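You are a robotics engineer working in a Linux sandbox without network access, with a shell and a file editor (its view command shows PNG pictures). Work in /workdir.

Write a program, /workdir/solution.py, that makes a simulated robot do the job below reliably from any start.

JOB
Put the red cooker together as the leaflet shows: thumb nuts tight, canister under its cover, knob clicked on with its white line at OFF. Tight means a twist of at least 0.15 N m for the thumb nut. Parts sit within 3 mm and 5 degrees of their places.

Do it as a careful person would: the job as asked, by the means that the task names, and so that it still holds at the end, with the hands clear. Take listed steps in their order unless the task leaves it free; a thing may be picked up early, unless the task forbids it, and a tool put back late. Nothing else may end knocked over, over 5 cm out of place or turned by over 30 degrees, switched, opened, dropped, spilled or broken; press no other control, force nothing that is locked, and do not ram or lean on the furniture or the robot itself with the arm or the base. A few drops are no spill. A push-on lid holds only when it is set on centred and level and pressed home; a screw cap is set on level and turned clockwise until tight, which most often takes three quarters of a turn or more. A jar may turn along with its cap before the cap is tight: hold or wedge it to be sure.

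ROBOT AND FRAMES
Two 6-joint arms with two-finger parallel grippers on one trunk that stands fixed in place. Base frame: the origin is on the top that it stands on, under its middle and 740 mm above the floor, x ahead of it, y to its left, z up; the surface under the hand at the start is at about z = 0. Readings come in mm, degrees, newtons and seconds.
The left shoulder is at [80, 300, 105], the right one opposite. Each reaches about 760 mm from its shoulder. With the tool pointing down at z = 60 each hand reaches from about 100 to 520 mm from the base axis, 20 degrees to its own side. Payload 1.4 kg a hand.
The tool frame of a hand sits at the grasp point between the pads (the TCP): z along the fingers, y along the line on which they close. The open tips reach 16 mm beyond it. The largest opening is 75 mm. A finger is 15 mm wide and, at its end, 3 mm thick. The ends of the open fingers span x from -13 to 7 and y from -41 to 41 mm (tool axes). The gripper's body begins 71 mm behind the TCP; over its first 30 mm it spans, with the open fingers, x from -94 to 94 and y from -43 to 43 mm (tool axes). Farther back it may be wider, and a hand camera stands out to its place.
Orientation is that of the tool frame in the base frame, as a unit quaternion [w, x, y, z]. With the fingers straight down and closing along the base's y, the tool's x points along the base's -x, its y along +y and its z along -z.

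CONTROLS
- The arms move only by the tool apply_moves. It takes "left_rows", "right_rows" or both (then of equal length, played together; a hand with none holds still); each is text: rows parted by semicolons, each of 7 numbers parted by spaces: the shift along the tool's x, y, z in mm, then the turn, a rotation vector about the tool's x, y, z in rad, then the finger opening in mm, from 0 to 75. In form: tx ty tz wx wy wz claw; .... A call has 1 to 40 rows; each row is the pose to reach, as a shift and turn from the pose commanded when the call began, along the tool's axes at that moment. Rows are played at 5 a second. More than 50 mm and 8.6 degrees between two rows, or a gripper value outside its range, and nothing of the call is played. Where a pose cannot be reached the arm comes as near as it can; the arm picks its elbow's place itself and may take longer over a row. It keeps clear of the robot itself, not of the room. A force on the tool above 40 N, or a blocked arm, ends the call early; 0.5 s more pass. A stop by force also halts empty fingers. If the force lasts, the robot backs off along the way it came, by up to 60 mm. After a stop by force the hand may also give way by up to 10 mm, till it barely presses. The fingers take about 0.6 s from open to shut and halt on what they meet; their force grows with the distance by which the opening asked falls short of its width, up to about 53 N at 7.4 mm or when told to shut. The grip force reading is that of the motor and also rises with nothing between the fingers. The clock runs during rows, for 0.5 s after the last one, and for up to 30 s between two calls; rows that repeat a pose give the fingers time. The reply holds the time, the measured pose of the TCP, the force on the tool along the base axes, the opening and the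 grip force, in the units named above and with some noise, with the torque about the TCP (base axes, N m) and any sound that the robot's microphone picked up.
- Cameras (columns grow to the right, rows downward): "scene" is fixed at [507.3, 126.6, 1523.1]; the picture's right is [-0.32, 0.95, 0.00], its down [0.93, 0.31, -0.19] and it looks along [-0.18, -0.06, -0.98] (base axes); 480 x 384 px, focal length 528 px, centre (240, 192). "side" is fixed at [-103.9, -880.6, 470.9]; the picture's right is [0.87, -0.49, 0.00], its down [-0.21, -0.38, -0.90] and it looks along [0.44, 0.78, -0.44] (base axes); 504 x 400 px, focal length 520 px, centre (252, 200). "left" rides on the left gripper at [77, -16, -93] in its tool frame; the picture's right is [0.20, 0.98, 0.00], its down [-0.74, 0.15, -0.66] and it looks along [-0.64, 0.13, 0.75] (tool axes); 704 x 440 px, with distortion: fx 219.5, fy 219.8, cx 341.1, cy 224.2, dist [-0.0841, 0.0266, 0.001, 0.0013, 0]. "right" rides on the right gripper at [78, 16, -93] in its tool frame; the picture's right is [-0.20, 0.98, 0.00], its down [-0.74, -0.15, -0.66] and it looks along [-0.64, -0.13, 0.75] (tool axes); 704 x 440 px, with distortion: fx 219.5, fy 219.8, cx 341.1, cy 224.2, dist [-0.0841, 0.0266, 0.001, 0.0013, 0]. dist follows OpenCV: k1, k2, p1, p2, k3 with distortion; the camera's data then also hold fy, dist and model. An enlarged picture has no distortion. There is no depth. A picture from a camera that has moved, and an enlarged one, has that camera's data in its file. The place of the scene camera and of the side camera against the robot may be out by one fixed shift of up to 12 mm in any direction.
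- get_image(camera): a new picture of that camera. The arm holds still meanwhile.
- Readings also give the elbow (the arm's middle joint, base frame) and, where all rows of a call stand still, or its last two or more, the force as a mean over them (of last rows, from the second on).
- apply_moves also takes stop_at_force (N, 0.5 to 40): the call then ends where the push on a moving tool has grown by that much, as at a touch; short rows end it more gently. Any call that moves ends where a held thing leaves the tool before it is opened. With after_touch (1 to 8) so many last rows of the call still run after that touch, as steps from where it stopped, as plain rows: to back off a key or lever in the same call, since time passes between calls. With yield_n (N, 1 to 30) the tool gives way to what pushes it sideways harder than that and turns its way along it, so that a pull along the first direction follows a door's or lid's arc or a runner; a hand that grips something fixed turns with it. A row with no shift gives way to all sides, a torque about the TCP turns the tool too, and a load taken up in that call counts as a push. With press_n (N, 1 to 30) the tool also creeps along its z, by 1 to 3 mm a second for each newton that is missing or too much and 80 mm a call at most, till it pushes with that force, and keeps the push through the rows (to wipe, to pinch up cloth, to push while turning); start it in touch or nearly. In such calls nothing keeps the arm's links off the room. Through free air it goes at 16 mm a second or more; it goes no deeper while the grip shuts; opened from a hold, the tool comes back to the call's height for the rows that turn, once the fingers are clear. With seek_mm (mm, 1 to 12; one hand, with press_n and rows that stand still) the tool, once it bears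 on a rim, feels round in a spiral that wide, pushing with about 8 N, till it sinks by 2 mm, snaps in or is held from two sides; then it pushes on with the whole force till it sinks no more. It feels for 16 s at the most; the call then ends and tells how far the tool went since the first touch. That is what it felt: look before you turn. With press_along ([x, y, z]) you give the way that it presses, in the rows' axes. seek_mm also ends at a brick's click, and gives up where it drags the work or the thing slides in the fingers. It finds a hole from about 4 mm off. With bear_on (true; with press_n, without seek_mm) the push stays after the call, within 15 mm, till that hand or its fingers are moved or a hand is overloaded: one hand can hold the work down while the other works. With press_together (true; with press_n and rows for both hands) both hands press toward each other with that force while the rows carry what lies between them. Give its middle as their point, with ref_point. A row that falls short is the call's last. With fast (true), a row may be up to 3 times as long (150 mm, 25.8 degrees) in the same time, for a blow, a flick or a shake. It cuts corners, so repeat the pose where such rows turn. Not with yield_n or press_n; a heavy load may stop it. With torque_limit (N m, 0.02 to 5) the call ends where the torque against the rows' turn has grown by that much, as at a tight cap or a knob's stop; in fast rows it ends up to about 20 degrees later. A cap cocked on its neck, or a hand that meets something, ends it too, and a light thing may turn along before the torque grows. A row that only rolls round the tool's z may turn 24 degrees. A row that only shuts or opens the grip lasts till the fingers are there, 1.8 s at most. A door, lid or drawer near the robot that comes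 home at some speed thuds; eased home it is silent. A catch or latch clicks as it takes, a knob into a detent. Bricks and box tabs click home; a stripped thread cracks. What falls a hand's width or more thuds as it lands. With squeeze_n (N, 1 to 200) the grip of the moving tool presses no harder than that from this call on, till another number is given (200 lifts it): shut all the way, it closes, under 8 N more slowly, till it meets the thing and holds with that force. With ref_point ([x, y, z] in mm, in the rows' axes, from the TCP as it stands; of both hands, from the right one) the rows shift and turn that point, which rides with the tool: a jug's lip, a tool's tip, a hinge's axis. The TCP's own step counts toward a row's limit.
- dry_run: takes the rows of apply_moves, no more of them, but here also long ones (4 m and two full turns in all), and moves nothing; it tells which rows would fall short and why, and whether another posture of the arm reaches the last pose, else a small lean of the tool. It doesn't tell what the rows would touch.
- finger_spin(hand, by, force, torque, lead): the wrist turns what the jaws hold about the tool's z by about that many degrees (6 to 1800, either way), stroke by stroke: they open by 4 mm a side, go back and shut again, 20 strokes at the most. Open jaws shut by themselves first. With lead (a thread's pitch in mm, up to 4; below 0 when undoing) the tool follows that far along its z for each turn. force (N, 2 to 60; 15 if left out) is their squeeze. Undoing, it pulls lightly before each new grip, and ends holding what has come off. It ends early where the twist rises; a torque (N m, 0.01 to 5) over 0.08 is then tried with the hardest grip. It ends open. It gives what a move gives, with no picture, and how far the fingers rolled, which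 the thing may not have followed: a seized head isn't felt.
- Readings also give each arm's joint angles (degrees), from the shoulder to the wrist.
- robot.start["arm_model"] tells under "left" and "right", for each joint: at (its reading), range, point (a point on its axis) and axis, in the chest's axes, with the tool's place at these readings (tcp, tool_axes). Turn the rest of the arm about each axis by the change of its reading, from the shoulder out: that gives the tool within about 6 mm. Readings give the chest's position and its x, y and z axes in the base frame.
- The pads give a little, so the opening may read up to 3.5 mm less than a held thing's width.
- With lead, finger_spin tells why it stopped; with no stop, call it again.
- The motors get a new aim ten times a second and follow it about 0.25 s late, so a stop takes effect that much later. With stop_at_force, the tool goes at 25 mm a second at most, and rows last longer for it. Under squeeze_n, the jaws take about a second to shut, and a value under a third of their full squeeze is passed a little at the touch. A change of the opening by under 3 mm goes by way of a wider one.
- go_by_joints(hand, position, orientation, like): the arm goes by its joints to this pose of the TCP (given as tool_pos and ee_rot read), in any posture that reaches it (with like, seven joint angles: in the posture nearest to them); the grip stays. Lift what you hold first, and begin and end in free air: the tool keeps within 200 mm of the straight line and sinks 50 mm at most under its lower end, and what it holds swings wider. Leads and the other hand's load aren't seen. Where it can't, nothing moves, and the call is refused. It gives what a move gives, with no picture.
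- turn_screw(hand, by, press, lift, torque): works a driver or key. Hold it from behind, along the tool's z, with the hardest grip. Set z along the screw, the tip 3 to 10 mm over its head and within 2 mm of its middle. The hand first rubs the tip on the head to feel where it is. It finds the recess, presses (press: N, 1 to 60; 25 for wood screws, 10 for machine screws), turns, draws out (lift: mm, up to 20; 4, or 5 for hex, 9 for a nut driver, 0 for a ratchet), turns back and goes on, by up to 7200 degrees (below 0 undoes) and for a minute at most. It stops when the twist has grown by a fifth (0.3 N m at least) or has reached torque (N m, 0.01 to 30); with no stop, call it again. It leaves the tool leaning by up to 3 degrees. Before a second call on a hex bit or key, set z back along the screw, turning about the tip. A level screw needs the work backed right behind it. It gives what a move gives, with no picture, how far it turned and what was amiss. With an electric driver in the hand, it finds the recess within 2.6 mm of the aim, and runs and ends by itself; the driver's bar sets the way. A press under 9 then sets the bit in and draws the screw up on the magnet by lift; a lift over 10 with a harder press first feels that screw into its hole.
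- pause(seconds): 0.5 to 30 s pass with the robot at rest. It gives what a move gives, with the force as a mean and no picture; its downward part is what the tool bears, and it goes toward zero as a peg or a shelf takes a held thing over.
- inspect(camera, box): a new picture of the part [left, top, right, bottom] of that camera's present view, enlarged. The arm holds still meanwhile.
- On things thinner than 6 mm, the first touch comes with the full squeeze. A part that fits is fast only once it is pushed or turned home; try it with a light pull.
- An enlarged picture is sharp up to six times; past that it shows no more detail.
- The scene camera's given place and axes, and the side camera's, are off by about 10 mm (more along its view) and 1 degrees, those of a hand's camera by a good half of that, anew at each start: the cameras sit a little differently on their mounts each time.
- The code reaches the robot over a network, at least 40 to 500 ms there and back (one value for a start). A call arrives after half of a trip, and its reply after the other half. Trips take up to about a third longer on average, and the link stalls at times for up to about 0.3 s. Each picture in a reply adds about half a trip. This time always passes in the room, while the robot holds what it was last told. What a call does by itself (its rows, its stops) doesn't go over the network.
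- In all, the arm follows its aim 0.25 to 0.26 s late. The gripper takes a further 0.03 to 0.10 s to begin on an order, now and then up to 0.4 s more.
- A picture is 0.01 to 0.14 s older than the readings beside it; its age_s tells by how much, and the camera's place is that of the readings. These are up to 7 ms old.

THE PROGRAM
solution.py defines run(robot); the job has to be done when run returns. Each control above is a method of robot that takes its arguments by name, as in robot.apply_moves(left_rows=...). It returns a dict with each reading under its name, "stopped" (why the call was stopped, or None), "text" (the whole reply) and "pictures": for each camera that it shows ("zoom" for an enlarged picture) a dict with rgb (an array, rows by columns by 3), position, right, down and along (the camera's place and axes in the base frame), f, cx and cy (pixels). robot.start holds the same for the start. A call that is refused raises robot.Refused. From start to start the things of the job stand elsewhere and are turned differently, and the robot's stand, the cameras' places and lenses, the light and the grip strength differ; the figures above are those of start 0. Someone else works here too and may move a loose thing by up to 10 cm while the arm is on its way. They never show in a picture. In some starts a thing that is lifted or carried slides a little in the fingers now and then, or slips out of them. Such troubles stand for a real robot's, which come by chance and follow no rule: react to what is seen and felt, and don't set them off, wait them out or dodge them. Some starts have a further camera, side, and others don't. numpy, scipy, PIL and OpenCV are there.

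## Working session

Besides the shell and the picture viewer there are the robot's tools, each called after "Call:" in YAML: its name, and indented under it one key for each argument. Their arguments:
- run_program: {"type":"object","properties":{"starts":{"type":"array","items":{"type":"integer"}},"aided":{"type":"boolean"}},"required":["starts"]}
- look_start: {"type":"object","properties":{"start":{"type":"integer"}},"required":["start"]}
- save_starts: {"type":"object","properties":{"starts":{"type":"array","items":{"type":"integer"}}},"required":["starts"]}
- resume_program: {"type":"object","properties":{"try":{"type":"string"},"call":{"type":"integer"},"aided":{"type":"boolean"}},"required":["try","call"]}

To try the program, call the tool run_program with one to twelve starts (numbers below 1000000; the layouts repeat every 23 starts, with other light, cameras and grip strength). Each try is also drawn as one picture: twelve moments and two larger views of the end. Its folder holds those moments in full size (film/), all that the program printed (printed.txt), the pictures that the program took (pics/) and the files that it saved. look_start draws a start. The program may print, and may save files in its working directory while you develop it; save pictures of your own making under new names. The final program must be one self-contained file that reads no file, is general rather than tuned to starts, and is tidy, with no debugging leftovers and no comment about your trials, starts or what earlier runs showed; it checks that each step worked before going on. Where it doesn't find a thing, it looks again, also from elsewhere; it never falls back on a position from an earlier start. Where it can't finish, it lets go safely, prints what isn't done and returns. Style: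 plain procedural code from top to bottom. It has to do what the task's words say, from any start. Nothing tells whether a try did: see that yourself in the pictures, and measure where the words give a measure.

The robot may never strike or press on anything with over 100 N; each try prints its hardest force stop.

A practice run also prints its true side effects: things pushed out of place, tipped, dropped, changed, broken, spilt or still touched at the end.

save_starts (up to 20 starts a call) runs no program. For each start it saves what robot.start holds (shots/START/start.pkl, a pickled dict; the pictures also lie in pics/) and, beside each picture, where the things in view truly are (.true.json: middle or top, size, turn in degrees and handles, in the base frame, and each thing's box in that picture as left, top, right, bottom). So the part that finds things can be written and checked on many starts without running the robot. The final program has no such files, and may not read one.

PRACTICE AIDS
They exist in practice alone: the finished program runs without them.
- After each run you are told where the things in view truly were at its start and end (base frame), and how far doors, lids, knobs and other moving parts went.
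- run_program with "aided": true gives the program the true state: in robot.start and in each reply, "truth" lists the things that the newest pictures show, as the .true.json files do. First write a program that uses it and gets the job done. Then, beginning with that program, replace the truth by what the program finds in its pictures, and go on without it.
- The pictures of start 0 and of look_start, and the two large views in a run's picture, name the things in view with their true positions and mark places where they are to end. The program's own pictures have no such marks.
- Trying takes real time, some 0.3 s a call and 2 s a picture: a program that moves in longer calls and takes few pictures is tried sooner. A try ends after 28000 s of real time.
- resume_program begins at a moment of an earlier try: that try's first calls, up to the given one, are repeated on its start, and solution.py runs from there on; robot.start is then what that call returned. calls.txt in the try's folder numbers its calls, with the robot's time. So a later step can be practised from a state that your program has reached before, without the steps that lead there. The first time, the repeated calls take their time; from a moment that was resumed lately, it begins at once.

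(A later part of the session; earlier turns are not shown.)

```bash
cd /workdir && cat src/f_move.py src/g_look.py
```

```text
# ---------------------------------------------------------------- moving

DEAD_BAND = np.array([0.09, 0.11, 0.13, 0.35, 0.35, 0.35])
TUCKED = np.array([-15.0, 85, 65, 90])


def ask(control, **arguments):
    """Call a control of the robot and take in its readings."""
    reply = getattr(cell.robot, control)(**arguments)
    take_readings(reply)
    return reply


def read_pose(reply, arm):
    T = shift(*reply[arm.name + '_tool_pos'])
    T[:3, :3] = Rotation.from_quat(np.roll(reply[arm.name + '_ee_rot'], -1)).as_matrix()
    return T


def take_readings(reply):
    cell.reply = reply
    for arm in cell.arms:
        arm.read = joints_for(arm.side, read_pose(reply, arm))


def finger_gap(arm):
    return cell.reply[arm.name + '_finger_gap']


def start_afresh(arm):
    arm.aim = arm.meant = arm.want = arm.read
    arm.sag, arm.drift, arm.in_step = np.zeros(6), np.zeros(6), False


def play(arm, aims, pace=30.0, **options):
    """Lead the motors through these joint angles, by about pace mm a row. False if the arm was held up."""
    rows = [arm.aim]
    for aim in aims:
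        poses = [links(arm.side, q)[-1] for q in np.linspace(rows[-1], aim, 7)]
        steps = [inv(a) @ b for a, b in zip(poses, poses[1:])]
        count = 6 * max(max(norm(D[:3, 3]) / pace, angle_of(D) / min(7.5, pace / 2)) for D in steps)
        rows += list(np.linspace(rows[-1], aim, int(count) + 2)[1:])
    rows = rows[1:] + rows[-1:]
    for first in range(0, len(rows), 40):
        back = inv(links(arm.side, arm.aim)[-1])
        text = '; '.join(' '.join(f'{v:.5f}' for v in (*to_twist(back @ links(arm.side, q)[-1]), arm.gap))
                         for q in rows[first:first + 40])
        reply = ask('apply_moves', **{arm.name + '_rows': text}, **options)
        arm.aim = rows[first:first + 40][-1]
        if reply['stopped'] or 'out of reach' in reply['text']:
            start_afresh(arm)
            return False
    return True


def follow(arm, path, pace=30.0, **options):
    """Go through true joint angles, allowing for the sag so far and for the joints' friction."""
    aims = []
    for q in path:
        arm.want = q - arm.offsets
        arm.drift = np.clip(arm.drift + 3 * (arm.want + arm.sag - arm.meant), -DEAD_BAND, DEAD_BAND)
        arm.meant = arm.want + arm.sag
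        aims.append(np.clip(arm.meant + arm.drift, LOWEST + 0.5, HIGHEST - 0.5))
    return play(arm, aims, pace, **options)


def straight(arm, goal, pace):
    """Joint angles along the straight line to the goal."""
    start = links(arm.side, arm.want + arm.offsets)[-1]
    way = to_twist(inv(start) @ goal)
    count = int(max(norm(way[:3]), 2 * np.degrees(norm(way[3:]))) / (0.7 * pace)) + 1
    path = joints_for(arm.side, np.array([start @ from_twist(way * k / count) for k in range(1, count + 1)]))
    if leeway(arm, path[-1]).min() < -1:
        raise Setback('the pose is out of reach')
    return path


def glide(arm, goal, pace=8.0, **options):
    """Go straight to a tool pose. Gives the way from where the tool came to rest to the goal."""
    if not follow(arm, straight(arm, goal, pace), pace, **options):
        raise Setback(f'the {arm.name} arm was held up')
    return goal[:3, 3] - tool(arm)[:3, 3]


def make_up(arm, miss):
    """From now on aim farther by this way, with the three big joints."""
    q = angles(arm)
    J = np.array([links(arm.side, q + 0.01 * e)[-1][:3, 3] - tool(arm)[:3, 3] for e in np.eye(6)[:3]]).T * 100
    arm.sag = arm.sag + np.r_[np.linalg.solve(J.T @ J + 0.02 * np.eye(3), J.T @ miss), 0, 0, 0]


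def settle(arm, goal, pace=12.0):
    """Go to a tool pose in free air, and learn how far each joint sags there."""
    for _ in range(3):
        glide(arm, goal, pace)
        miss = arm.want - arm.read
        arm.sag = np.clip(arm.sag + 0.7 * miss, -6, 6)
        if (abs(miss) < 2 * DEAD_BAND).all():
            break


def set_gap(arm, gap, **options):
    arm.gap = float(np.clip(gap, 0, 75))
    play(arm, [arm.aim] * 3, **options)


def above(arm, T, height):
    """Joint angles with the tool so high above a pose, leaning outward no more than it must."""
    bearing = np.degrees(np.arctan2(T[1, 3] - 300 * arm.side, T[0, 3] - 60))
    pivot = shift(*T[:3, 3]) @ turn(2, bearing)
    choices = joints_for(arm.side, np.array([shift(z=height) @ pivot @ turn(1, -lean) @ inv(pivot) @ T
                                             for lean in range(0, 60, 2)]))
    best = choices[np.argmax(np.minimum(leeway(arm, choices).min(1), 3))]
    return np.clip(best, LOWEST + arm.offsets + 2, HIGHEST + arm.offsets - 2)


def route(arm, goal, margin):
    """The lowest way to the goal by the joints that keeps the margin from everything, else the clearest."""
    hand, packed, start = bulk(arm), obstacles(), angles(arm)
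    ends = np.array([links(arm.side, q)[-1] for q in (start, goal)])
    slack = np.array([room(arm, q, hand, packed) for q in (start, goal)])

    def lifted(k, height, tuck):
        q = above(arm, ends[k], height) if height and ends[k][2, 2] < -0.5 else (start, goal)[k].copy()
        q[1:5] += tuck * (TUCKED - q[1:5])
        return q

    def shortfall(path):
        worst = 0.0
        for a, b in zip(path, path[1:]):
            for q in np.linspace(a, b, int(abs(b - a).max() / 4) + 2)[1:]:
                away = norm(ends[:, :3, 3] - links(arm.side, q)[-1][:3, 3])[:, None]
                wanted = np.minimum([margin, 8], (slack - 2 + 0.3 * away).min(0))
                worst = max(worst, (wanted - room(arm, q, hand, packed)).max())
        return worst

    tried = []
    for height, tuck in ((0, 0), (40, 0), (80, 0), (120, 0), (50, 0.3), (50, 0.6), (50, 1), (0, 0.5), (0, 1)):
        path = [start, lifted(0, height, 0), lifted(0, height, tuck), lifted(1, height, tuck), lifted(1, height, 0), goal]
        path = [start] + [b for a, b in zip(path, path[1:]) if abs(b - a).max() > 1e-6]
        tried.append((shortfall(path), path[1:] or [goal]))
        if tried[-1][0] <= 0:
            break
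    worst, path = min(tried, key=lambda t: t[0])
    if worst > 0.7 * margin:
        raise Setback(f'the {arm.name} arm has no clear way')
    return path


def travel(arm, goal, margin=20.0):
    """Go to true joint angles through free air. Out there, bring the record of the motors' aim back in step."""
    if not follow(arm, route(arm, goal, margin), 22 if arm.held else 36):
        raise Setback(f'the {arm.name} arm was held up')
    if not arm.in_step:
        T = links(arm.side, arm.aim)[-1]
        ask('go_by_joints', hand=arm.name, position=T[:3, 3].tolist(),
            orientation=np.roll(Rotation.from_matrix(T[:3, :3]).as_quat(), 1).tolist())
        arm.in_step = True


def park(arm, bearings=(-45, -25, 0)):
    """Fold the arm away, at the first of the bearings where there is room."""
    for bearing in (*bearings, 0):
        q = np.array([bearing, -55, 138, 25, 90, 0.0])
        if room(arm, q, bulk(arm), obstacles())[0] > 30:
            break
    if abs(q - angles(arm)).max() > 8:
        travel(arm, q)


# ---------------------------------------------------------------- looking

def eye_of(arm):
    """The true pose of a hand's camera or, with no arm, of the scene camera."""
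    return tool(arm) @ arm.mount if arm else cell.scene


def picture_of(arm, box):
    """An enlarged picture, with the camera's true pose and with what stands in front of a hand's camera."""
    reply = cell.robot.inspect(camera=arm.name if arm else 'scene', box=[int(v) for v in box])
    view = make_view(reply['pictures']['zoom'])
    view.arm, view.fingers = arm, []
    if arm:
        arm.read = view.read = joints_for(arm.side, view.T @ inv(arm.given_mount))
        view.fingers = hulls_at(finger_hulls(finger_gap(arm)), inv(arm.mount))
    view.T = eye_of(arm)
    return view


def snap(arm, points, border=0.0):
    """A picture that takes in the points and a border of so many mm round them."""
    lens = cell.lenses[arm.name if arm else 'scene']
    size = np.array(lens['rgb'].shape[1::-1])
    seen = carry(inv(eye_of(arm)), points)
    rays = np.concatenate([(seen[:, :2] + b) / np.maximum(seen[:, 2:], 20) for b in (border, -border)])
    rays = np.clip(rays, [-1.7, -1.1], [1.7, 0.55 if arm else 1.1])
    k1, k2 = lens.get('dist', np.zeros(2))[:2]
    square = (rays ** 2).sum(1, keepdims=True)
    pixels = np.clip([lens['cx'], lens['cy']] + lens['f'] * rays * (1 + k1 * square + k2 * square ** 2), 0, size)
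    half = size / 2 * max((np.ptp(pixels, axis=0) / size).max(), 0.2)
    middle = np.clip((pixels.min(0) + pixels.max(0)) / 2, half, size - half)
    return picture_of(arm, np.r_[middle - half, middle + half])


def blockers_in(view, things=()):
    hulls = list(view.fingers)
    for thing in things:
        held = view.arm and view.arm.held is thing
        hulls += hulls_at(thing.kind.shape, inv(view.arm.mount) @ view.arm.grip if held else inv(view.T) @ thing.T, 1.0)
    return hulls


def sight(view, m, guesses, reach, trust, behind=(), keep=5):
    """Fit a model within reach mm of any of the guesses. Gives its best pose, how well that matches, and how firmly."""
    blockers = blockers_in(view, behind)
    guesses = [inv(view.T) @ T for T in guesses]
    pixels = min(reach * view.f / max(carry(guesses[0], m.points.mean(0))[2], 100), 130)
    starts = [(score, T, guess) for guess in guesses for score, T in slide(view, m, guess, pixels, blockers, 2)]
    starts = sorted(starts, key=lambda start: -start[0])[:keep] + [(0, guesses[0], guesses[0])]
    fits = []
    for _, T, guess in starts:
        T, firmness = refine(view, m, T, (14, 9, 5, 3, 2) if pixels > 20 else (7, 4, 3, 2), blockers, guess, trust)
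        fits.append(Record(score=match(view, m, T, blockers), T=view.T @ T, seen=T, firmness=firmness))
    return max(fits, key=lambda fit: fit.score)


def mounted():
    return [thing for thing in cell.things if thing.place is not None]


def loose(kind):
    return [thing for thing in cell.things if thing.kind is kind and thing.place is None]


def holder_of(kind, seat):
    return next((thing for thing in mounted() if thing.kind is kind and norm((thing.place - seat)[:3, 3]) < 20), None)


def assembly():
    return merge(COOKER.shape, *[moved(thing.kind.shape, thing.place) for thing in mounted()])


def set_cooker(T):
    cell.cooker.T = T
    for thing in mounted():
        thing.T = T @ thing.place


# ---------------------------------------------------------------- calibration

def find_fingers(arm):
    """Work out where the camera sits on the hand from how it sees the fingers."""
    m = finger_edges(finger_gap(arm))
    view = snap(arm, carry(tool(arm), m.points), 12)
    view.fingers = []
    guesses = [view.T @ shift(z=depth) @ inv(arm.mount) for depth in range(-18, 19, 3)]
    return sight(view, m, guesses, 14, stiffness(6, 0.4), keep=8)


def weigh(fit, mm, degrees):
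    """The square root of a fit's information matrix, allowing for a further error of so many mm and degrees."""
    spread = np.linalg.inv(fit.firmness + stiffness(50, 10)) + np.linalg.inv(stiffness(mm, degrees))
    return np.linalg.cholesky(np.linalg.inv(spread)).T


def adjust(sightings):
    """Find the cooker's pose, the joints' offsets and the cameras' poses that agree best with the sightings."""
    first = cell.cooker.T
    spread = np.r_[100, 100, 20, 12, 12, 20, [0.02] * 3, np.tile([3] * 6 + [0.4] * 3 + [0.004] * 3, 2)]

    def misses(x):
        v = x * spread
        set_cooker(shift(*first[:2, 3] + v[:2]) @ turn(2, yaw_of(first) + v[2]))
        cell.scene = cell.given_scene @ from_twist(v[3:9])
        for arm, own in zip(cell.arms, (v[9:21], v[21:])):
            arm.offsets, arm.mount = own[:6], from_twist(own[6:]) @ arm.seen_mount
        out = [x]
        for view, fit in sightings:
            arm = view.arm
            eye = links(arm.side, view.read + arm.offsets)[-1] @ arm.mount if arm else cell.scene
            out.append(weigh(fit, 1.0, 0.25) @ to_twist(inv(eye @ fit.seen) @ cell.cooker.T))
        return np.concatenate(out)

    rough = least_squares(misses, np.zeros(len(spread))).x
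    misses(least_squares(misses, rough, loss='cauchy', f_scale=3).x)


def lookouts(arm, points, count):
    """Postures, as unlike each other as can be, from which a hand's camera sees most of the points."""
    random = np.random.default_rng(0)
    packed, hand, screen = obstacles(), bulk(arm), hulls_at(finger_hulls(75), inv(arm.mount))
    x, y = points.mean(0)[:2] - [60, 300 * arm.side]
    bearing = -arm.side * np.degrees(np.arctan2(y, x))
    found = []
    for q in random.uniform([bearing - 25, -25, 35, 45, 70, -100], [bearing + 25, 55, 115, 83, 110, 100], (4000, 6)):
        T = links(arm.side, q)[-1]
        if 150 < T[2, 3] < 260 and T[2, 2] < -0.6:
            seen = carry(inv(T @ arm.mount), points)
            inside = (abs(seen[:, 0]) < 1.2 * seen[:, 2]) & (abs(seen[:, 1] + 0.25 * seen[:, 2]) < 0.7 * seen[:, 2])
            share = np.mean(inside & ~hidden(screen, seen, np.zeros(3)))
            if share > 0.3 and leeway(arm, q).min() > 3 and min(np.subtract(room(arm, q, hand, packed), [50, 20])) > 0:
                found.append((share - norm(seen).mean() / 1500, q))
    found = np.array([q for _, q in sorted(found, key=lambda f: -f[0])[:8 * count]])
    chosen = list(found[:1])
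    while 0 < len(chosen) < min(count, len(found)):
        chosen.append(found[norm((found[:, None] - chosen) * [1, 1, 1, 1, 2, 0.4]).min(1).argmax()])
    return chosen


def calibrate_mount(arm):
    """Look at the fingers against several backgrounds until two views agree."""
    fits = []
    for q in lookouts(arm, carry(cell.cooker.T, COOKER.shape.points[::10]), 5):
        travel(arm, q, 40)
        fits.append(find_fingers(arm))
        best = max(fits, key=lambda fit: fit.score)
        if sum(norm(fit.seen[:3, 3] - best.seen[:3, 3]) < 1.2 for fit in fits) > 1:
            break
    arm.mount = arm.seen_mount = inv(best.seen)


def calibrate(arm, sightings):
    """Learn the arm's offsets from views of the cooker."""
    calibrate_mount(arm)
    views = []
    for q in lookouts(arm, carry(cell.cooker.T, COOKER.shape.points[::10]), 7):
        travel(arm, q, 40)
        ask('pause', seconds=0.5)
        views.append(snap(arm, carry(cell.cooker.T, COOKER.corners), 20))
    centre = shift(*COOKER.middle)
    swings = [turn(2, a) @ turn(0, b) @ turn(1, c) @ shift(z=h) for a in (0, -5, 5) for h in (0, -14, 14)
              for b, c in ((0, 0), (4, 0), (-4, 0), (0, 4), (0, -4))]
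    for guesses, reach, trust in ((swings, 45, stiffness(30, 6)), ([EYE], 8, stiffness(4, 1))):
        fits = []
        for view in views:
            view.T = links(arm.side, view.read + arm.offsets)[-1] @ arm.mount
            fits.append(sight(view, COOKER.shape, [cell.cooker.T @ centre @ D @ inv(centre) for D in guesses], reach, trust))
            view.slopes = {}
        good = [(view, fit) for view, fit in zip(views, fits) if fit.score > 0.7 * max(f.score for f in fits)]
        adjust(sightings + good)
    sightings += good
```

```bash
cd /workdir && cat src/i_plan.py src/j_job.py dev/z_debug.py
```

```text
# ---------------------------------------------------------------- choosing hands and grips

def wide_gap(width):
    return np.minimum(75.0, width + 20)


def strain(arm, poses, rise):
    """How awkward each tool pose is, together with a straight rise from it. Infinite if out of reach."""
    q = joints_for(arm.side, np.stack([poses, shift(z=rise) @ poses]))
    spare = leeway(arm, q).min(0) - [0, 0, 6, 0, 0, 2]
    cost = (np.maximum(0, 1 - spare / [10, 10, 30, 10, 10, 20]) ** 2).sum(-1) * 3 + ((q[0, ..., 4] - 90) / 45) ** 2
    return np.where(spare.min(-1) > 1.5, cost + (poses[..., 2, 1] / 0.3) ** 2, np.inf)


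def crowding(arm, T, gap, packed):
    """How tight a tool pose is for the arm. Infinite if it would touch anything."""
    hand = hand_balls(arm.side, gap)
    outer, own = room(arm, joints_for(arm.side, T), hand, packed)
    if outer < -1.5 or own < 0:
        return np.inf
    body = clearance(placed_balls(T, hand[hand[:, 2] < -40]), packed)
    return max(0, 1 - outer / 3) + 2 * max(0, 1 - body / 14) + max(0, 1 - own / 12)


def grip_costs(arm, kind, T, grips, rise, gaps=None, packed=None, sweep=0):
    """For each grip, the cost of holding a part at pose T with it, and the best of the poses that look like T.

    With a sweep, the hand also has to be able to turn the part clockwise by so many of its periods.
    """
    alike = T @ kind.spins
    poses = alike[:, None] @ grips
    costs = strain(arm, poses, rise)
    if packed is not None:
        for spin, grip in zip(*np.nonzero(np.isfinite(costs))):
            costs[spin, grip] += crowding(arm, poses[spin, grip], gaps[grip], packed)
    costs = np.max([np.roll(costs, k, 0) for k in range(sweep + 1)], 0)
    return costs.min(0), alike[costs.argmin(0)]


def lift_of(kind, T):
    """How far a part has to rise straight to come free."""
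    return kind.entry + 5 if kind is PRONG or carry(T, kind.corners)[:, 2].max() > 66 else 12


def pick_costs(arm, thing, T):
    kind = thing.kind
    packed = obstacles(without=[thing], extra=hulls_at(kind.shape, T))
    return grip_costs(arm, kind, T, kind.grips, lift_of(kind, T), wide_gap(kind.widths), packed)


def put_costs(arm, thing, T, seated, grips, widths, gone=()):
    kind = thing.kind
    return grip_costs(arm, kind, T, grips, kind.entry + 6 if seated else 12, widths + kind.play,
                      obstacles(without=[thing, *gone]), 3 if seated and kind is NUT else 0)


def plan_carry(thing, start, end, seated, gone=()):
    """The best arm and grip to take a thing from start to end in one go."""
    kind, plans = thing.kind, []
    for arm in cell.arms:
        if np.isfinite(grip_costs(arm, kind, start, kind.grips, 0)[0] + grip_costs(arm, kind, end, kind.grips, 0)[0]).any():
            picks, starts = pick_costs(arm, thing, start)
            costs = picks + put_costs(arm, thing, end, seated, kind.grips, kind.widths, gone)[0] + kind.dislike
            k = costs.argmin()
            plans.append(Record(cost=costs[k], thing=thing, arm=arm, start=starts[k], end=end, seated=seated,
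                                grip=kind.grips[k], width=kind.widths[k], seat=None))
    return min(plans, key=lambda plan: plan.cost, default=Record(cost=np.inf))


def free_spots(thing):
    """Level places on the table or on a board where a thing can be set down."""
    kind, spots = thing.kind, []
    boards = [t for t in cell.things if t.kind is BOARD]
    packed = obstacles(without=[thing, *boards])
    foot = -kind.corners[:, 2].min()
    reach = np.r_[np.ptp(kind.corners, axis=0)[:2] / 2 + 16, 0]
    patch = np.stack(np.meshgrid(*[np.linspace(-r, r, int(r / 8) + 1) for r in reach]), -1).reshape(-1, 3)
    for x in range(130, 521, 30):
        for y in middle_of(cell.cooker)[1] + np.arange(-480, 481, 30):
            for yaw in range(0, kind.period, 45):
                T = shift(x, y) @ turn(2, yaw)
                on = [(abs(carry(inv(board.T) @ T, patch)[:, :2]) < [170, 130]).all(1) for board in boards]
                height = 8 * any(inside.all() for inside in on)
                balls = np.c_[carry(shift(z=height + 10) @ T, patch), np.full(len(patch), 10)]
                if (height or not np.any(on)) and clearance(balls, packed) > 0:
                    spots.append(shift(z=height + foot) @ T)
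    return spots


def plan_relay(thing, goal):
    """The best way to a free spot from where either hand can take the thing on to the goal."""
    kind, stops = thing.kind, free_spots(thing)

    def rough(T):
        return np.array([grip_costs(arm, kind, T, kind.grips, 15)[0] + kind.dislike / 2 for arm in cell.arms])

    picks = np.array([pick_costs(arm, thing, thing.T)[0] for arm in cell.arms]) + kind.dislike / 2
    puts = np.array([put_costs(arm, thing, goal, True, kind.grips, kind.widths)[0] for arm in cell.arms]) + kind.dislike / 2
    hopes = [(picks + c).min() + (puts + c).min() + norm(T[:3, 3] - thing.T[:3, 3]) / 1000
             for T, c in zip(stops, map(rough, stops))]
    best = Record(cost=np.inf)
    for rank, k in enumerate(np.argsort(hopes)[:25]):
        if hopes[k] + 0.1 * rank + 0.3 >= best.cost:
            break
        plan = plan_carry(thing, thing.T, stops[k], False)
        plan.cost += plan_carry(thing, stops[k], goal, True).cost + norm(stops[k][:3, 3] - thing.T[:3, 3]) / 1000
        best = min(best, plan, key=lambda p: p.cost)
    best.cost += 2
    return best


def plan_prongs(seats):
    """The first move of the cheapest series that fills the sockets. A prong may go from socket to socket."""
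    prongs = [thing for thing in cell.things if thing.kind is PRONG]
    holders = [holder_of(PRONG, seat) for seat in seats] + [thing for thing in prongs if thing.place is None]
    poses = [thing.T if thing else cell.cooker.T @ seats[k] for k, thing in enumerate(holders)]
    moves, done = {}, set()
    queue = [(0.0, [bool(thing) for thing in holders], [])]
    best = (sum(queue[0][1][:4]), 0.0, [])
    while queue:
        cost, filled, series = heapq.heappop(queue)
        best = max(best, (sum(filled[:4]), -cost, series))
        if tuple(filled) in done:
            continue
        done.add(tuple(filled))
        for a in np.flatnonzero(filled):
            for b in np.flatnonzero(np.logical_not(filled[:4])):
                if (a, b) not in moves:
                    moves[a, b] = plan_carry(holders[a] or make_thing(PRONG, poses[a]), poses[a], poses[b], True, [holders[b]])
                if moves[a, b].cost < np.inf:
                    after = [(full and k != a) or k == b for k, full in enumerate(filled)]
                    heapq.heappush(queue, (cost + moves[a, b].cost + 2, after, series + [(a, b)]))
    if not best[2]:
        return Record(cost=np.inf)
    plan = moves[best[2][0]]
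    plan.seat = seats[best[2][0][1]]
    return plan


def plan_step(kind, seats):
    """The next move that brings a loose part to an empty seat, or nearer to it."""
    if kind is PRONG:
        return plan_prongs(seats)
    plans = []
    pairs = [(thing, seat) for thing in loose(kind) for seat in seats if not holder_of(kind, seat)]
    for thing, seat in pairs:
        plans.append(plan_carry(thing, thing.T, cell.cooker.T @ seat, True))
        plans[-1].seat = seat
    if min(plan.cost for plan in plans) > 3:
        thing, seat = pairs[0]
        plans.append(plan_relay(thing, cell.cooker.T @ seat))
    return min(plans, key=lambda plan: plan.cost)


# ---------------------------------------------------------------- close looks

def level(T, kind):
    """The pose set upright about the part's middle."""
    return shift(*carry(T, kind.middle)) @ turn(2, yaw_of(T)) @ shift(*-kind.middle)


def neighbours(thing):
    return [t for t in cell.things if t is not thing and t.kind is not BOARD
            and norm(middle_of(t) - middle_of(thing)) < t.kind.radius + thing.kind.radius + 60]


def look_at(arm, thing, reach):
    """Find a thing's pose with a hand's camera, within reach mm of where it is thought to be."""
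    kind, centre = thing.kind, shift(*thing.kind.middle)
    view = snap(arm, carry(thing.T, kind.corners), reach + 4)
    swings = [EYE]
    if reach > 6:
        swings += [shift(z=7), shift(z=-7), *[turn(axis, a) for axis in (0, 1) for a in (-14, 14)]]
        swings += [turn(2, a) for a in (-8, -3, 3, 8) if kind.period != ROUND]
    behind = [t for t in neighbours(thing) if t.kind is COOKER or t.place is not None]
    fit = sight(view, kind.shape, [thing.T @ centre @ D @ inv(centre) for D in swings], reach,
                stiffness(reach, 8), behind)
    if tilt_of(fit.T) < 4:
        fit = sight(view, kind.shape, [level(fit.T, kind)], 1, stiffness(5, (0.4, 0.4, 5)), behind, keep=0)
    if fit.score < 0.3:
        raise Setback(f'the {kind.name} is not where it was')
    thing.T = fit.T


def look_in_hand(arm):
    """Find how the held thing lies in the fingers."""
    thing = arm.held
    kind, pads = thing.kind, tool(arm) @ shift(z=9.5)
    view = snap(arm, carry(tool(arm) @ arm.grip, kind.corners), 8)
    guesses = [pads @ turn(1, a) @ shift(z=-9.5) @ arm.grip for a in (0, -8, 8)]
    fit = sight(view, kind.shape, guesses, 6, stiffness(4, 4))
    if fit.score < 0.25:
        raise Setback(f'the {kind.name} does not lie in the fingers as it should')
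    arm.grip = inv(tool(arm)) @ fit.T


def look_at_cooker(arm, reach):
    """Find the cooker's pose as this arm has it in its present posture."""
    view = snap(arm, carry(cell.cooker.T, COOKER.shape.points), 5)
    pivot = shift(*carry(inv(cell.cooker.T), tool(arm)[:3, 3])[:2], DECK)
    guesses = [cell.cooker.T @ pivot @ shift(z=h) for h in (0, -reach / 2, reach / 2)]
    fit = sight(view, moved(assembly(), inv(pivot)), guesses, reach, stiffness(reach, 1), [arm.held] if arm.held else [])
    if fit.score < 0.25:
        raise Setback('the cooker is not where it was')
    set_cooker(fit.T @ inv(pivot))


# ---------------------------------------------------------------- picking up and putting down

def steer(arm, goal, tolerance, tries):
    """Work the tool onto a pose, to within the tolerance sideways."""
    for _ in range(tries):
        miss = glide(arm, goal)
        if norm(miss[:2]) < tolerance and abs(miss[2]) < 1.5:
            break
        make_up(arm, 0.7 * miss)


def sink(arm, goal, step, push):
    """Lower the tool onto a pose in steps, until it is there or lags by push mm. Gives the height that is left."""
    height = left = tool(arm)[2, 3] - goal[2, 3]
    while left > 0.4 and left - height < push:
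        height = max(height - step, min(height - 2, 0))
        miss = glide(arm, shift(z=height) @ goal, 3)
        left = height - miss[2]
        if miss[2] > -2:
            make_up(arm, miss * [0.6, 0.6, 0])
    return left


def rise(arm, height):
    """Go straight up, as far as the joints allow."""
    start = tool(arm)
    follow(arm, [above(arm, start, h) for h in np.linspace(0, height, int(height / 4) + 2)[1:]], 8)


def check_hold(arm):
    if abs(finger_gap(arm) + 1.5 - arm.width) > 3.5:
        raise Setback(f'the {arm.held.kind.name} is not in the fingers')


def pick(plan):
    arm, thing, kind = plan.arm, plan.thing, plan.thing.kind
    depth = carry(thing.T, kind.corners)[:, 2].max() - carry(thing.T @ plan.grip, [0, 0, 16])[2]
    settle(arm, links(arm.side, above(arm, thing.T @ plan.grip, min(depth, 20) + 10))[-1])
    look_at(arm, thing, 5)
    goal = thing.T @ plan.grip
    steer(arm, shift(z=10) @ goal, 1.5, 3)
    steer(arm, shift(z=4) @ goal, 0.8, 3)
    sink(arm, goal, 2, 3)
    set_gap(arm, 0, squeeze_n=200)
    arm.held, arm.width, arm.grip = thing, plan.width, inv(tool(arm)) @ thing.T
    check_hold(arm)
    thing.place = None
    rise(arm, lift_of(kind, thing.T) + 25)
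    check_hold(arm)
    look_in_hand(arm)


def hand_pose_for(plan):
    """The best tool pose that brings the held thing to the plan's end, and the spin of the thing that goes with it."""
    arm = plan.arm
    cost, end = put_costs(arm, plan.thing, plan.end, plan.seated, inv(arm.grip)[None], np.array([arm.width]))
    if cost[0] == np.inf:
        cost, end = put_costs(arm, plan.thing, plan.end, plan.seated, plan.grip[None], np.array([arm.width]))
    return inv(plan.end) @ end[0]


def let_go(arm):
    thing = arm.held
    thing.T = tool(arm) @ arm.grip
    set_gap(arm, arm.width + thing.kind.play)
    arm.held = None


def set_down(plan):
    arm = plan.arm
    end = plan.end @ hand_pose_for(plan)
    travel(arm, above(arm, end @ inv(arm.grip), 35))
    check_hold(arm)
    look_in_hand(arm)
    goal = end @ inv(arm.grip)
    settle(arm, shift(z=12) @ goal)
    sink(arm, shift(z=-4) @ goal, 3, 4)
    let_go(arm)
    rise(arm, 40)


def off_seat(kind, place, seat):
    """How far a part is from its seat, in mm and in degrees."""
    D = inv(seat) @ place
    twist = 0 if kind.period == ROUND else wrap(yaw_of(D), kind.period)
    lean = np.degrees(np.arcsin(D[2, 1])) if kind is CANISTER else tilt_of(D)
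    return norm(carry(D, kind.middle) - kind.middle), np.hypot(twist, lean)


def insert(plan):
    arm, thing, kind = plan.arm, plan.thing, plan.thing.kind
    seat = plan.seat @ hand_pose_for(plan)
    under = [t for t in mounted() if t.kind is {'pot prong': PAN, 'flame ring': BASE, 'burner cap': RING}.get(kind.name)]
    for t in under:
        seat = shift(*t.place[:2, 3]) @ turn(2, wrap(yaw_of(t.place), 90) * (t.kind is PAN)) @ seat

    def goal(height=0.0):
        return shift(z=height) @ cell.cooker.T @ seat @ inv(arm.grip)

    clear = 62 if kind is CANISTER else kind.entry
    travel(arm, above(arm, goal(), clear + 30))
    check_hold(arm)
    look_at_cooker(arm, 8)
    look_in_hand(arm)
    settle(arm, links(arm.side, above(arm, goal(), clear + 9))[-1])
    look_at_cooker(arm, 2)
    check_hold(arm)
    look_in_hand(arm)
    steer(arm, goal(kind.entry + 5), 0.8, 3)
    steer(arm, goal(kind.entry + 2), 0.4, 6)
    left = sink(arm, goal(), 3, 10)
    print('left', left)
    if kind is KNOB:
        play(arm, [arm.aim] * 10, press_n=20, press_along=(tool(arm)[:3, :3].T @ -UP).tolist())
        start_afresh(arm)
    let_go(arm)
    rise(arm, 45 if kind is CANISTER else 28)
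    look_at_cooker(arm, 4)
    look_at(arm, thing, 8)
    thing.place = inv(cell.cooker.T) @ thing.T
    print('off', off_seat(kind, thing.place, plan.seat), to_twist(inv(seat) @ thing.place))


def do_step(kind, seats):
    for _ in range(4 * len(seats) + 2):
        if all(holder_of(kind, seat) for seat in seats):
            return True
        plan = plan_step(kind, seats)
        arm, thing = plan.arm, plan.thing
        thing.T = plan.start
        park(other(arm))
        arm.gap = wide_gap(plan.width)
        travel(arm, above(arm, thing.T @ plan.grip, 60))
        look_at(arm, thing, 20)
        if norm((thing.T - plan.start)[:3, 3]) > 10 or angle_of(inv(thing.T) @ plan.start) > 8:
            continue
        pick(plan)
        insert(plan) if plan.seated else set_down(plan)
    return False


def wake(robot):
    cell.robot, cell.lenses = robot, robot.start['pictures']
    cell.arms = [make_arm('left', 1), make_arm('right', -1)]
    cell.things, cell.fixtures, cell.cooker = [], [], None
    cell.scene = cell.given_scene = make_view(cell.lenses['scene']).T
    take_readings(robot.start)
    for arm in cell.arms:
        arm.mount = arm.seen_mount = arm.given_mount = inv(read_pose(robot.start, arm)) @ make_view(cell.lenses[arm.name]).T
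        start_afresh(arm)


def get_ready():
    for arm in cell.arms:
        park(arm, [0])
    survey()
    view = snap(None, carry(cell.cooker.T, COOKER.corners), 30)
    sightings = [(view, sight(view, COOKER.shape, [cell.cooker.T], 30, stiffness(25, 2)))]
    adjust(sightings)
    for arm in cell.arms[::-1]:
        park(other(arm))
        calibrate(arm, sightings)


def run(robot):
    wake(robot)
    get_ready()
    for kind, seats in STEPS:
        do_step(kind, seats)


# ================= dev harness
import pickle, os, io, time, json, traceback, glob
np.set_printoptions(precision=2, suppress=True, linewidth=200)
KN = {'red cooker': COOKER, 'drip pan': PAN, 'thumb nut': NUT, 'burner base': BASE, 'flame ring': RING, 'burner cap': CAP, 'pot prong': PRONG,
      'control knob': KNOB, 'blue gas canister': CANISTER, 'canister cover': COVER, 'grey draining board': BOARD, 'slotted draining board': BOARD}
KINDS_ = {k.name: k for k in KN.values()}
DEV = Record(log=[], n=0, truth=[], t0=time.time(), ck={}, overlay=True, quiet=False)
def tpose(t):
    k = KN[t['name']]; x, y, z = t['centre']
    if k is COOKER: return shift(x, y) @ turn(2, t['yaw']) @ shift(-47.3)
    if k is BOARD: return shift(x, y) @ turn(2, t['yaw'] + 90)
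    return shift(x, y, z) @ turn(2, t['yaw']) @ shift(*-k.middle)
class Pk(pickle.Pickler):
    def persistent_id(self, o):
        if isinstance(o, Record) and hasattr(o, 'paint') and KINDS_.get(o.name) is o: return o.name
        if isinstance(o, Spy): return 'robot'
class Upk(pickle.Unpickler):
    def persistent_load(self, i): return KINDS_.get(i)
def say(*a): print('[%d]' % DEV.n, *a)
class Spy:
    def __init__(s, r): s.r = r; s.start = r.start; s.Refused = r.Refused; s.keep('start', {}, r.start)
    def keep(s, name, kw, r):
        d = {k: v for k, v in r.items() if k != 'pictures'}
        d['pictures'] = {c: {k: v for k, v in p.items() if k != 'rgb'} for c, p in r.get('pictures', {}).items()}
        if r.get('truth'): DEV.truth = r['truth']
        DEV.log.append((DEV.n, name, kw, d, [(a.want.copy(), a.sag.copy(), a.drift.copy()) for a in getattr(cell, 'arms', [])]))
        if name != 'start':
            odd = [l for l in r.get('text', '').split('\n') if l and not l.startswith(('time_s', 'left_', 'right_', 'chest', 'left joints', 'right joints'))]
            if (odd or r.get('stopped')) and name != 'inspect': say('!!', name, r.get('stopped'), ' / '.join(odd)[:300])
    def __getattr__(s, name):
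        def f(**kw):
            DEV.n += 1
            try: r = getattr(s.r, name)(**kw)
            except s.Refused as e:
                say('REFUSED', name, e); DEV.log.append((DEV.n, name, kw, dict(refused=str(e)), [])); raise
            s.keep(name, kw, r); return r
        return f
def tw(T): return to_twist(T) * [1, 1, 1, 57.3, 57.3, 57.3]
_sight = sight
def sight(view, m, guesses, reach, trust, behind=(), keep=5):
    fit = _sight(view, m, guesses, reach, trust, behind, keep)
    who = traceback.extract_stack()[-2].name
    if not DEV.quiet: say('  %s %.2f d' % (who, fit.score), fit.T[:3, 3] - guesses[0][:3, 3], 'a', tw(inv(guesses[0]) @ fit.T)[3:], 'sd', np.sqrt(np.diag(np.linalg.inv(fit.firmness + trust)))[:3])
    DEV.log.append((DEV.n, 'fit', who, dict(score=fit.score, px=visible_edges(view, m, fit.seen, blockers_in(view, behind)).pixels.astype(np.float32)), []))
    return fit
def traced(name):
    f = globals()[name]
    def g(*a, **k):
        if name == 'plan_step':
            b = io.BytesIO(); Pk(b).dump(vars(cell)); open('ck%04d.pkl' % DEV.n, 'wb').write(b.getvalue())
        r = f(*a, **k)
        if name == 'plan_step' and r.cost < 1e9:
            say('PLAN %s %s cost %.1f' % (a[0].name, r.arm.name, r.cost), 'from', r.start[:3, 3], 'tilt %.0f' % tilt_of(r.start), 'to', r.end[:3, 3], 'seated', r.seated, 'lean %.0f' % np.degrees(np.arcsin(-r.grip[2, 0])), 'w', r.width, 't=%.0f cpu=%.0f' % (time.time() - DEV.t0, time.process_time()))
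        if name == 'adjust': say('adjust', cell.cooker.T[:2, 3], '%.1f' % yaw_of(cell.cooker.T), *[x.offsets for x in cell.arms], tw(inv(cell.given_scene) @ cell.scene))
        if name == 'set_gap': say('  gap', a[1], '->', finger_gap(a[0]), cell.reply[a[0].name + '_grasp_force'])
        if name in ('insert', 'set_down'):
            say('TRUE', [(t['centre'], t['yaw'], t['tilt'], {k: v for k, v in t.items() if k not in ('name', 'centre', 'yaw', 'tilt', 'size', 'foot_top_z')}) for t in DEV.truth if KN.get(t['name']) is a[0].thing.kind or t['name'] == 'red cooker'])
        return r
    globals()[name] = g
for _n in ('plan_step', 'adjust', 'set_gap', 'insert', 'set_down'): traced(_n)
if 'survey' not in globals():
    def survey():
        cell.things = [make_thing(KN[t['name']], tpose(t)) for t in cell.robot.start['truth'] if t['name'] in KN]
        cell.cooker = [t for t in cell.things if t.kind is COOKER][0]
_run = run
def run(robot):
    try:
        if RESUME:
            DEV.n = RESUME[1]
            vars(cell).update(Upk(open('/workdir/runs/%s/ck%04d.pkl' % tuple(RESUME), 'rb')).load()); cell.robot = Spy(robot)
            globals().update(wake=lambda r: None, get_ready=lambda: None)
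            if 'experiment' in globals(): return experiment()
        _run(Spy(robot))
    except Exception:
        print(traceback.format_exc())
    finally:
        say('END t=%.0f cpu=%.0f' % (time.time() - DEV.t0, time.process_time()))
        pickle.dump(DEV.log, open('log.pkl', 'wb'))
```

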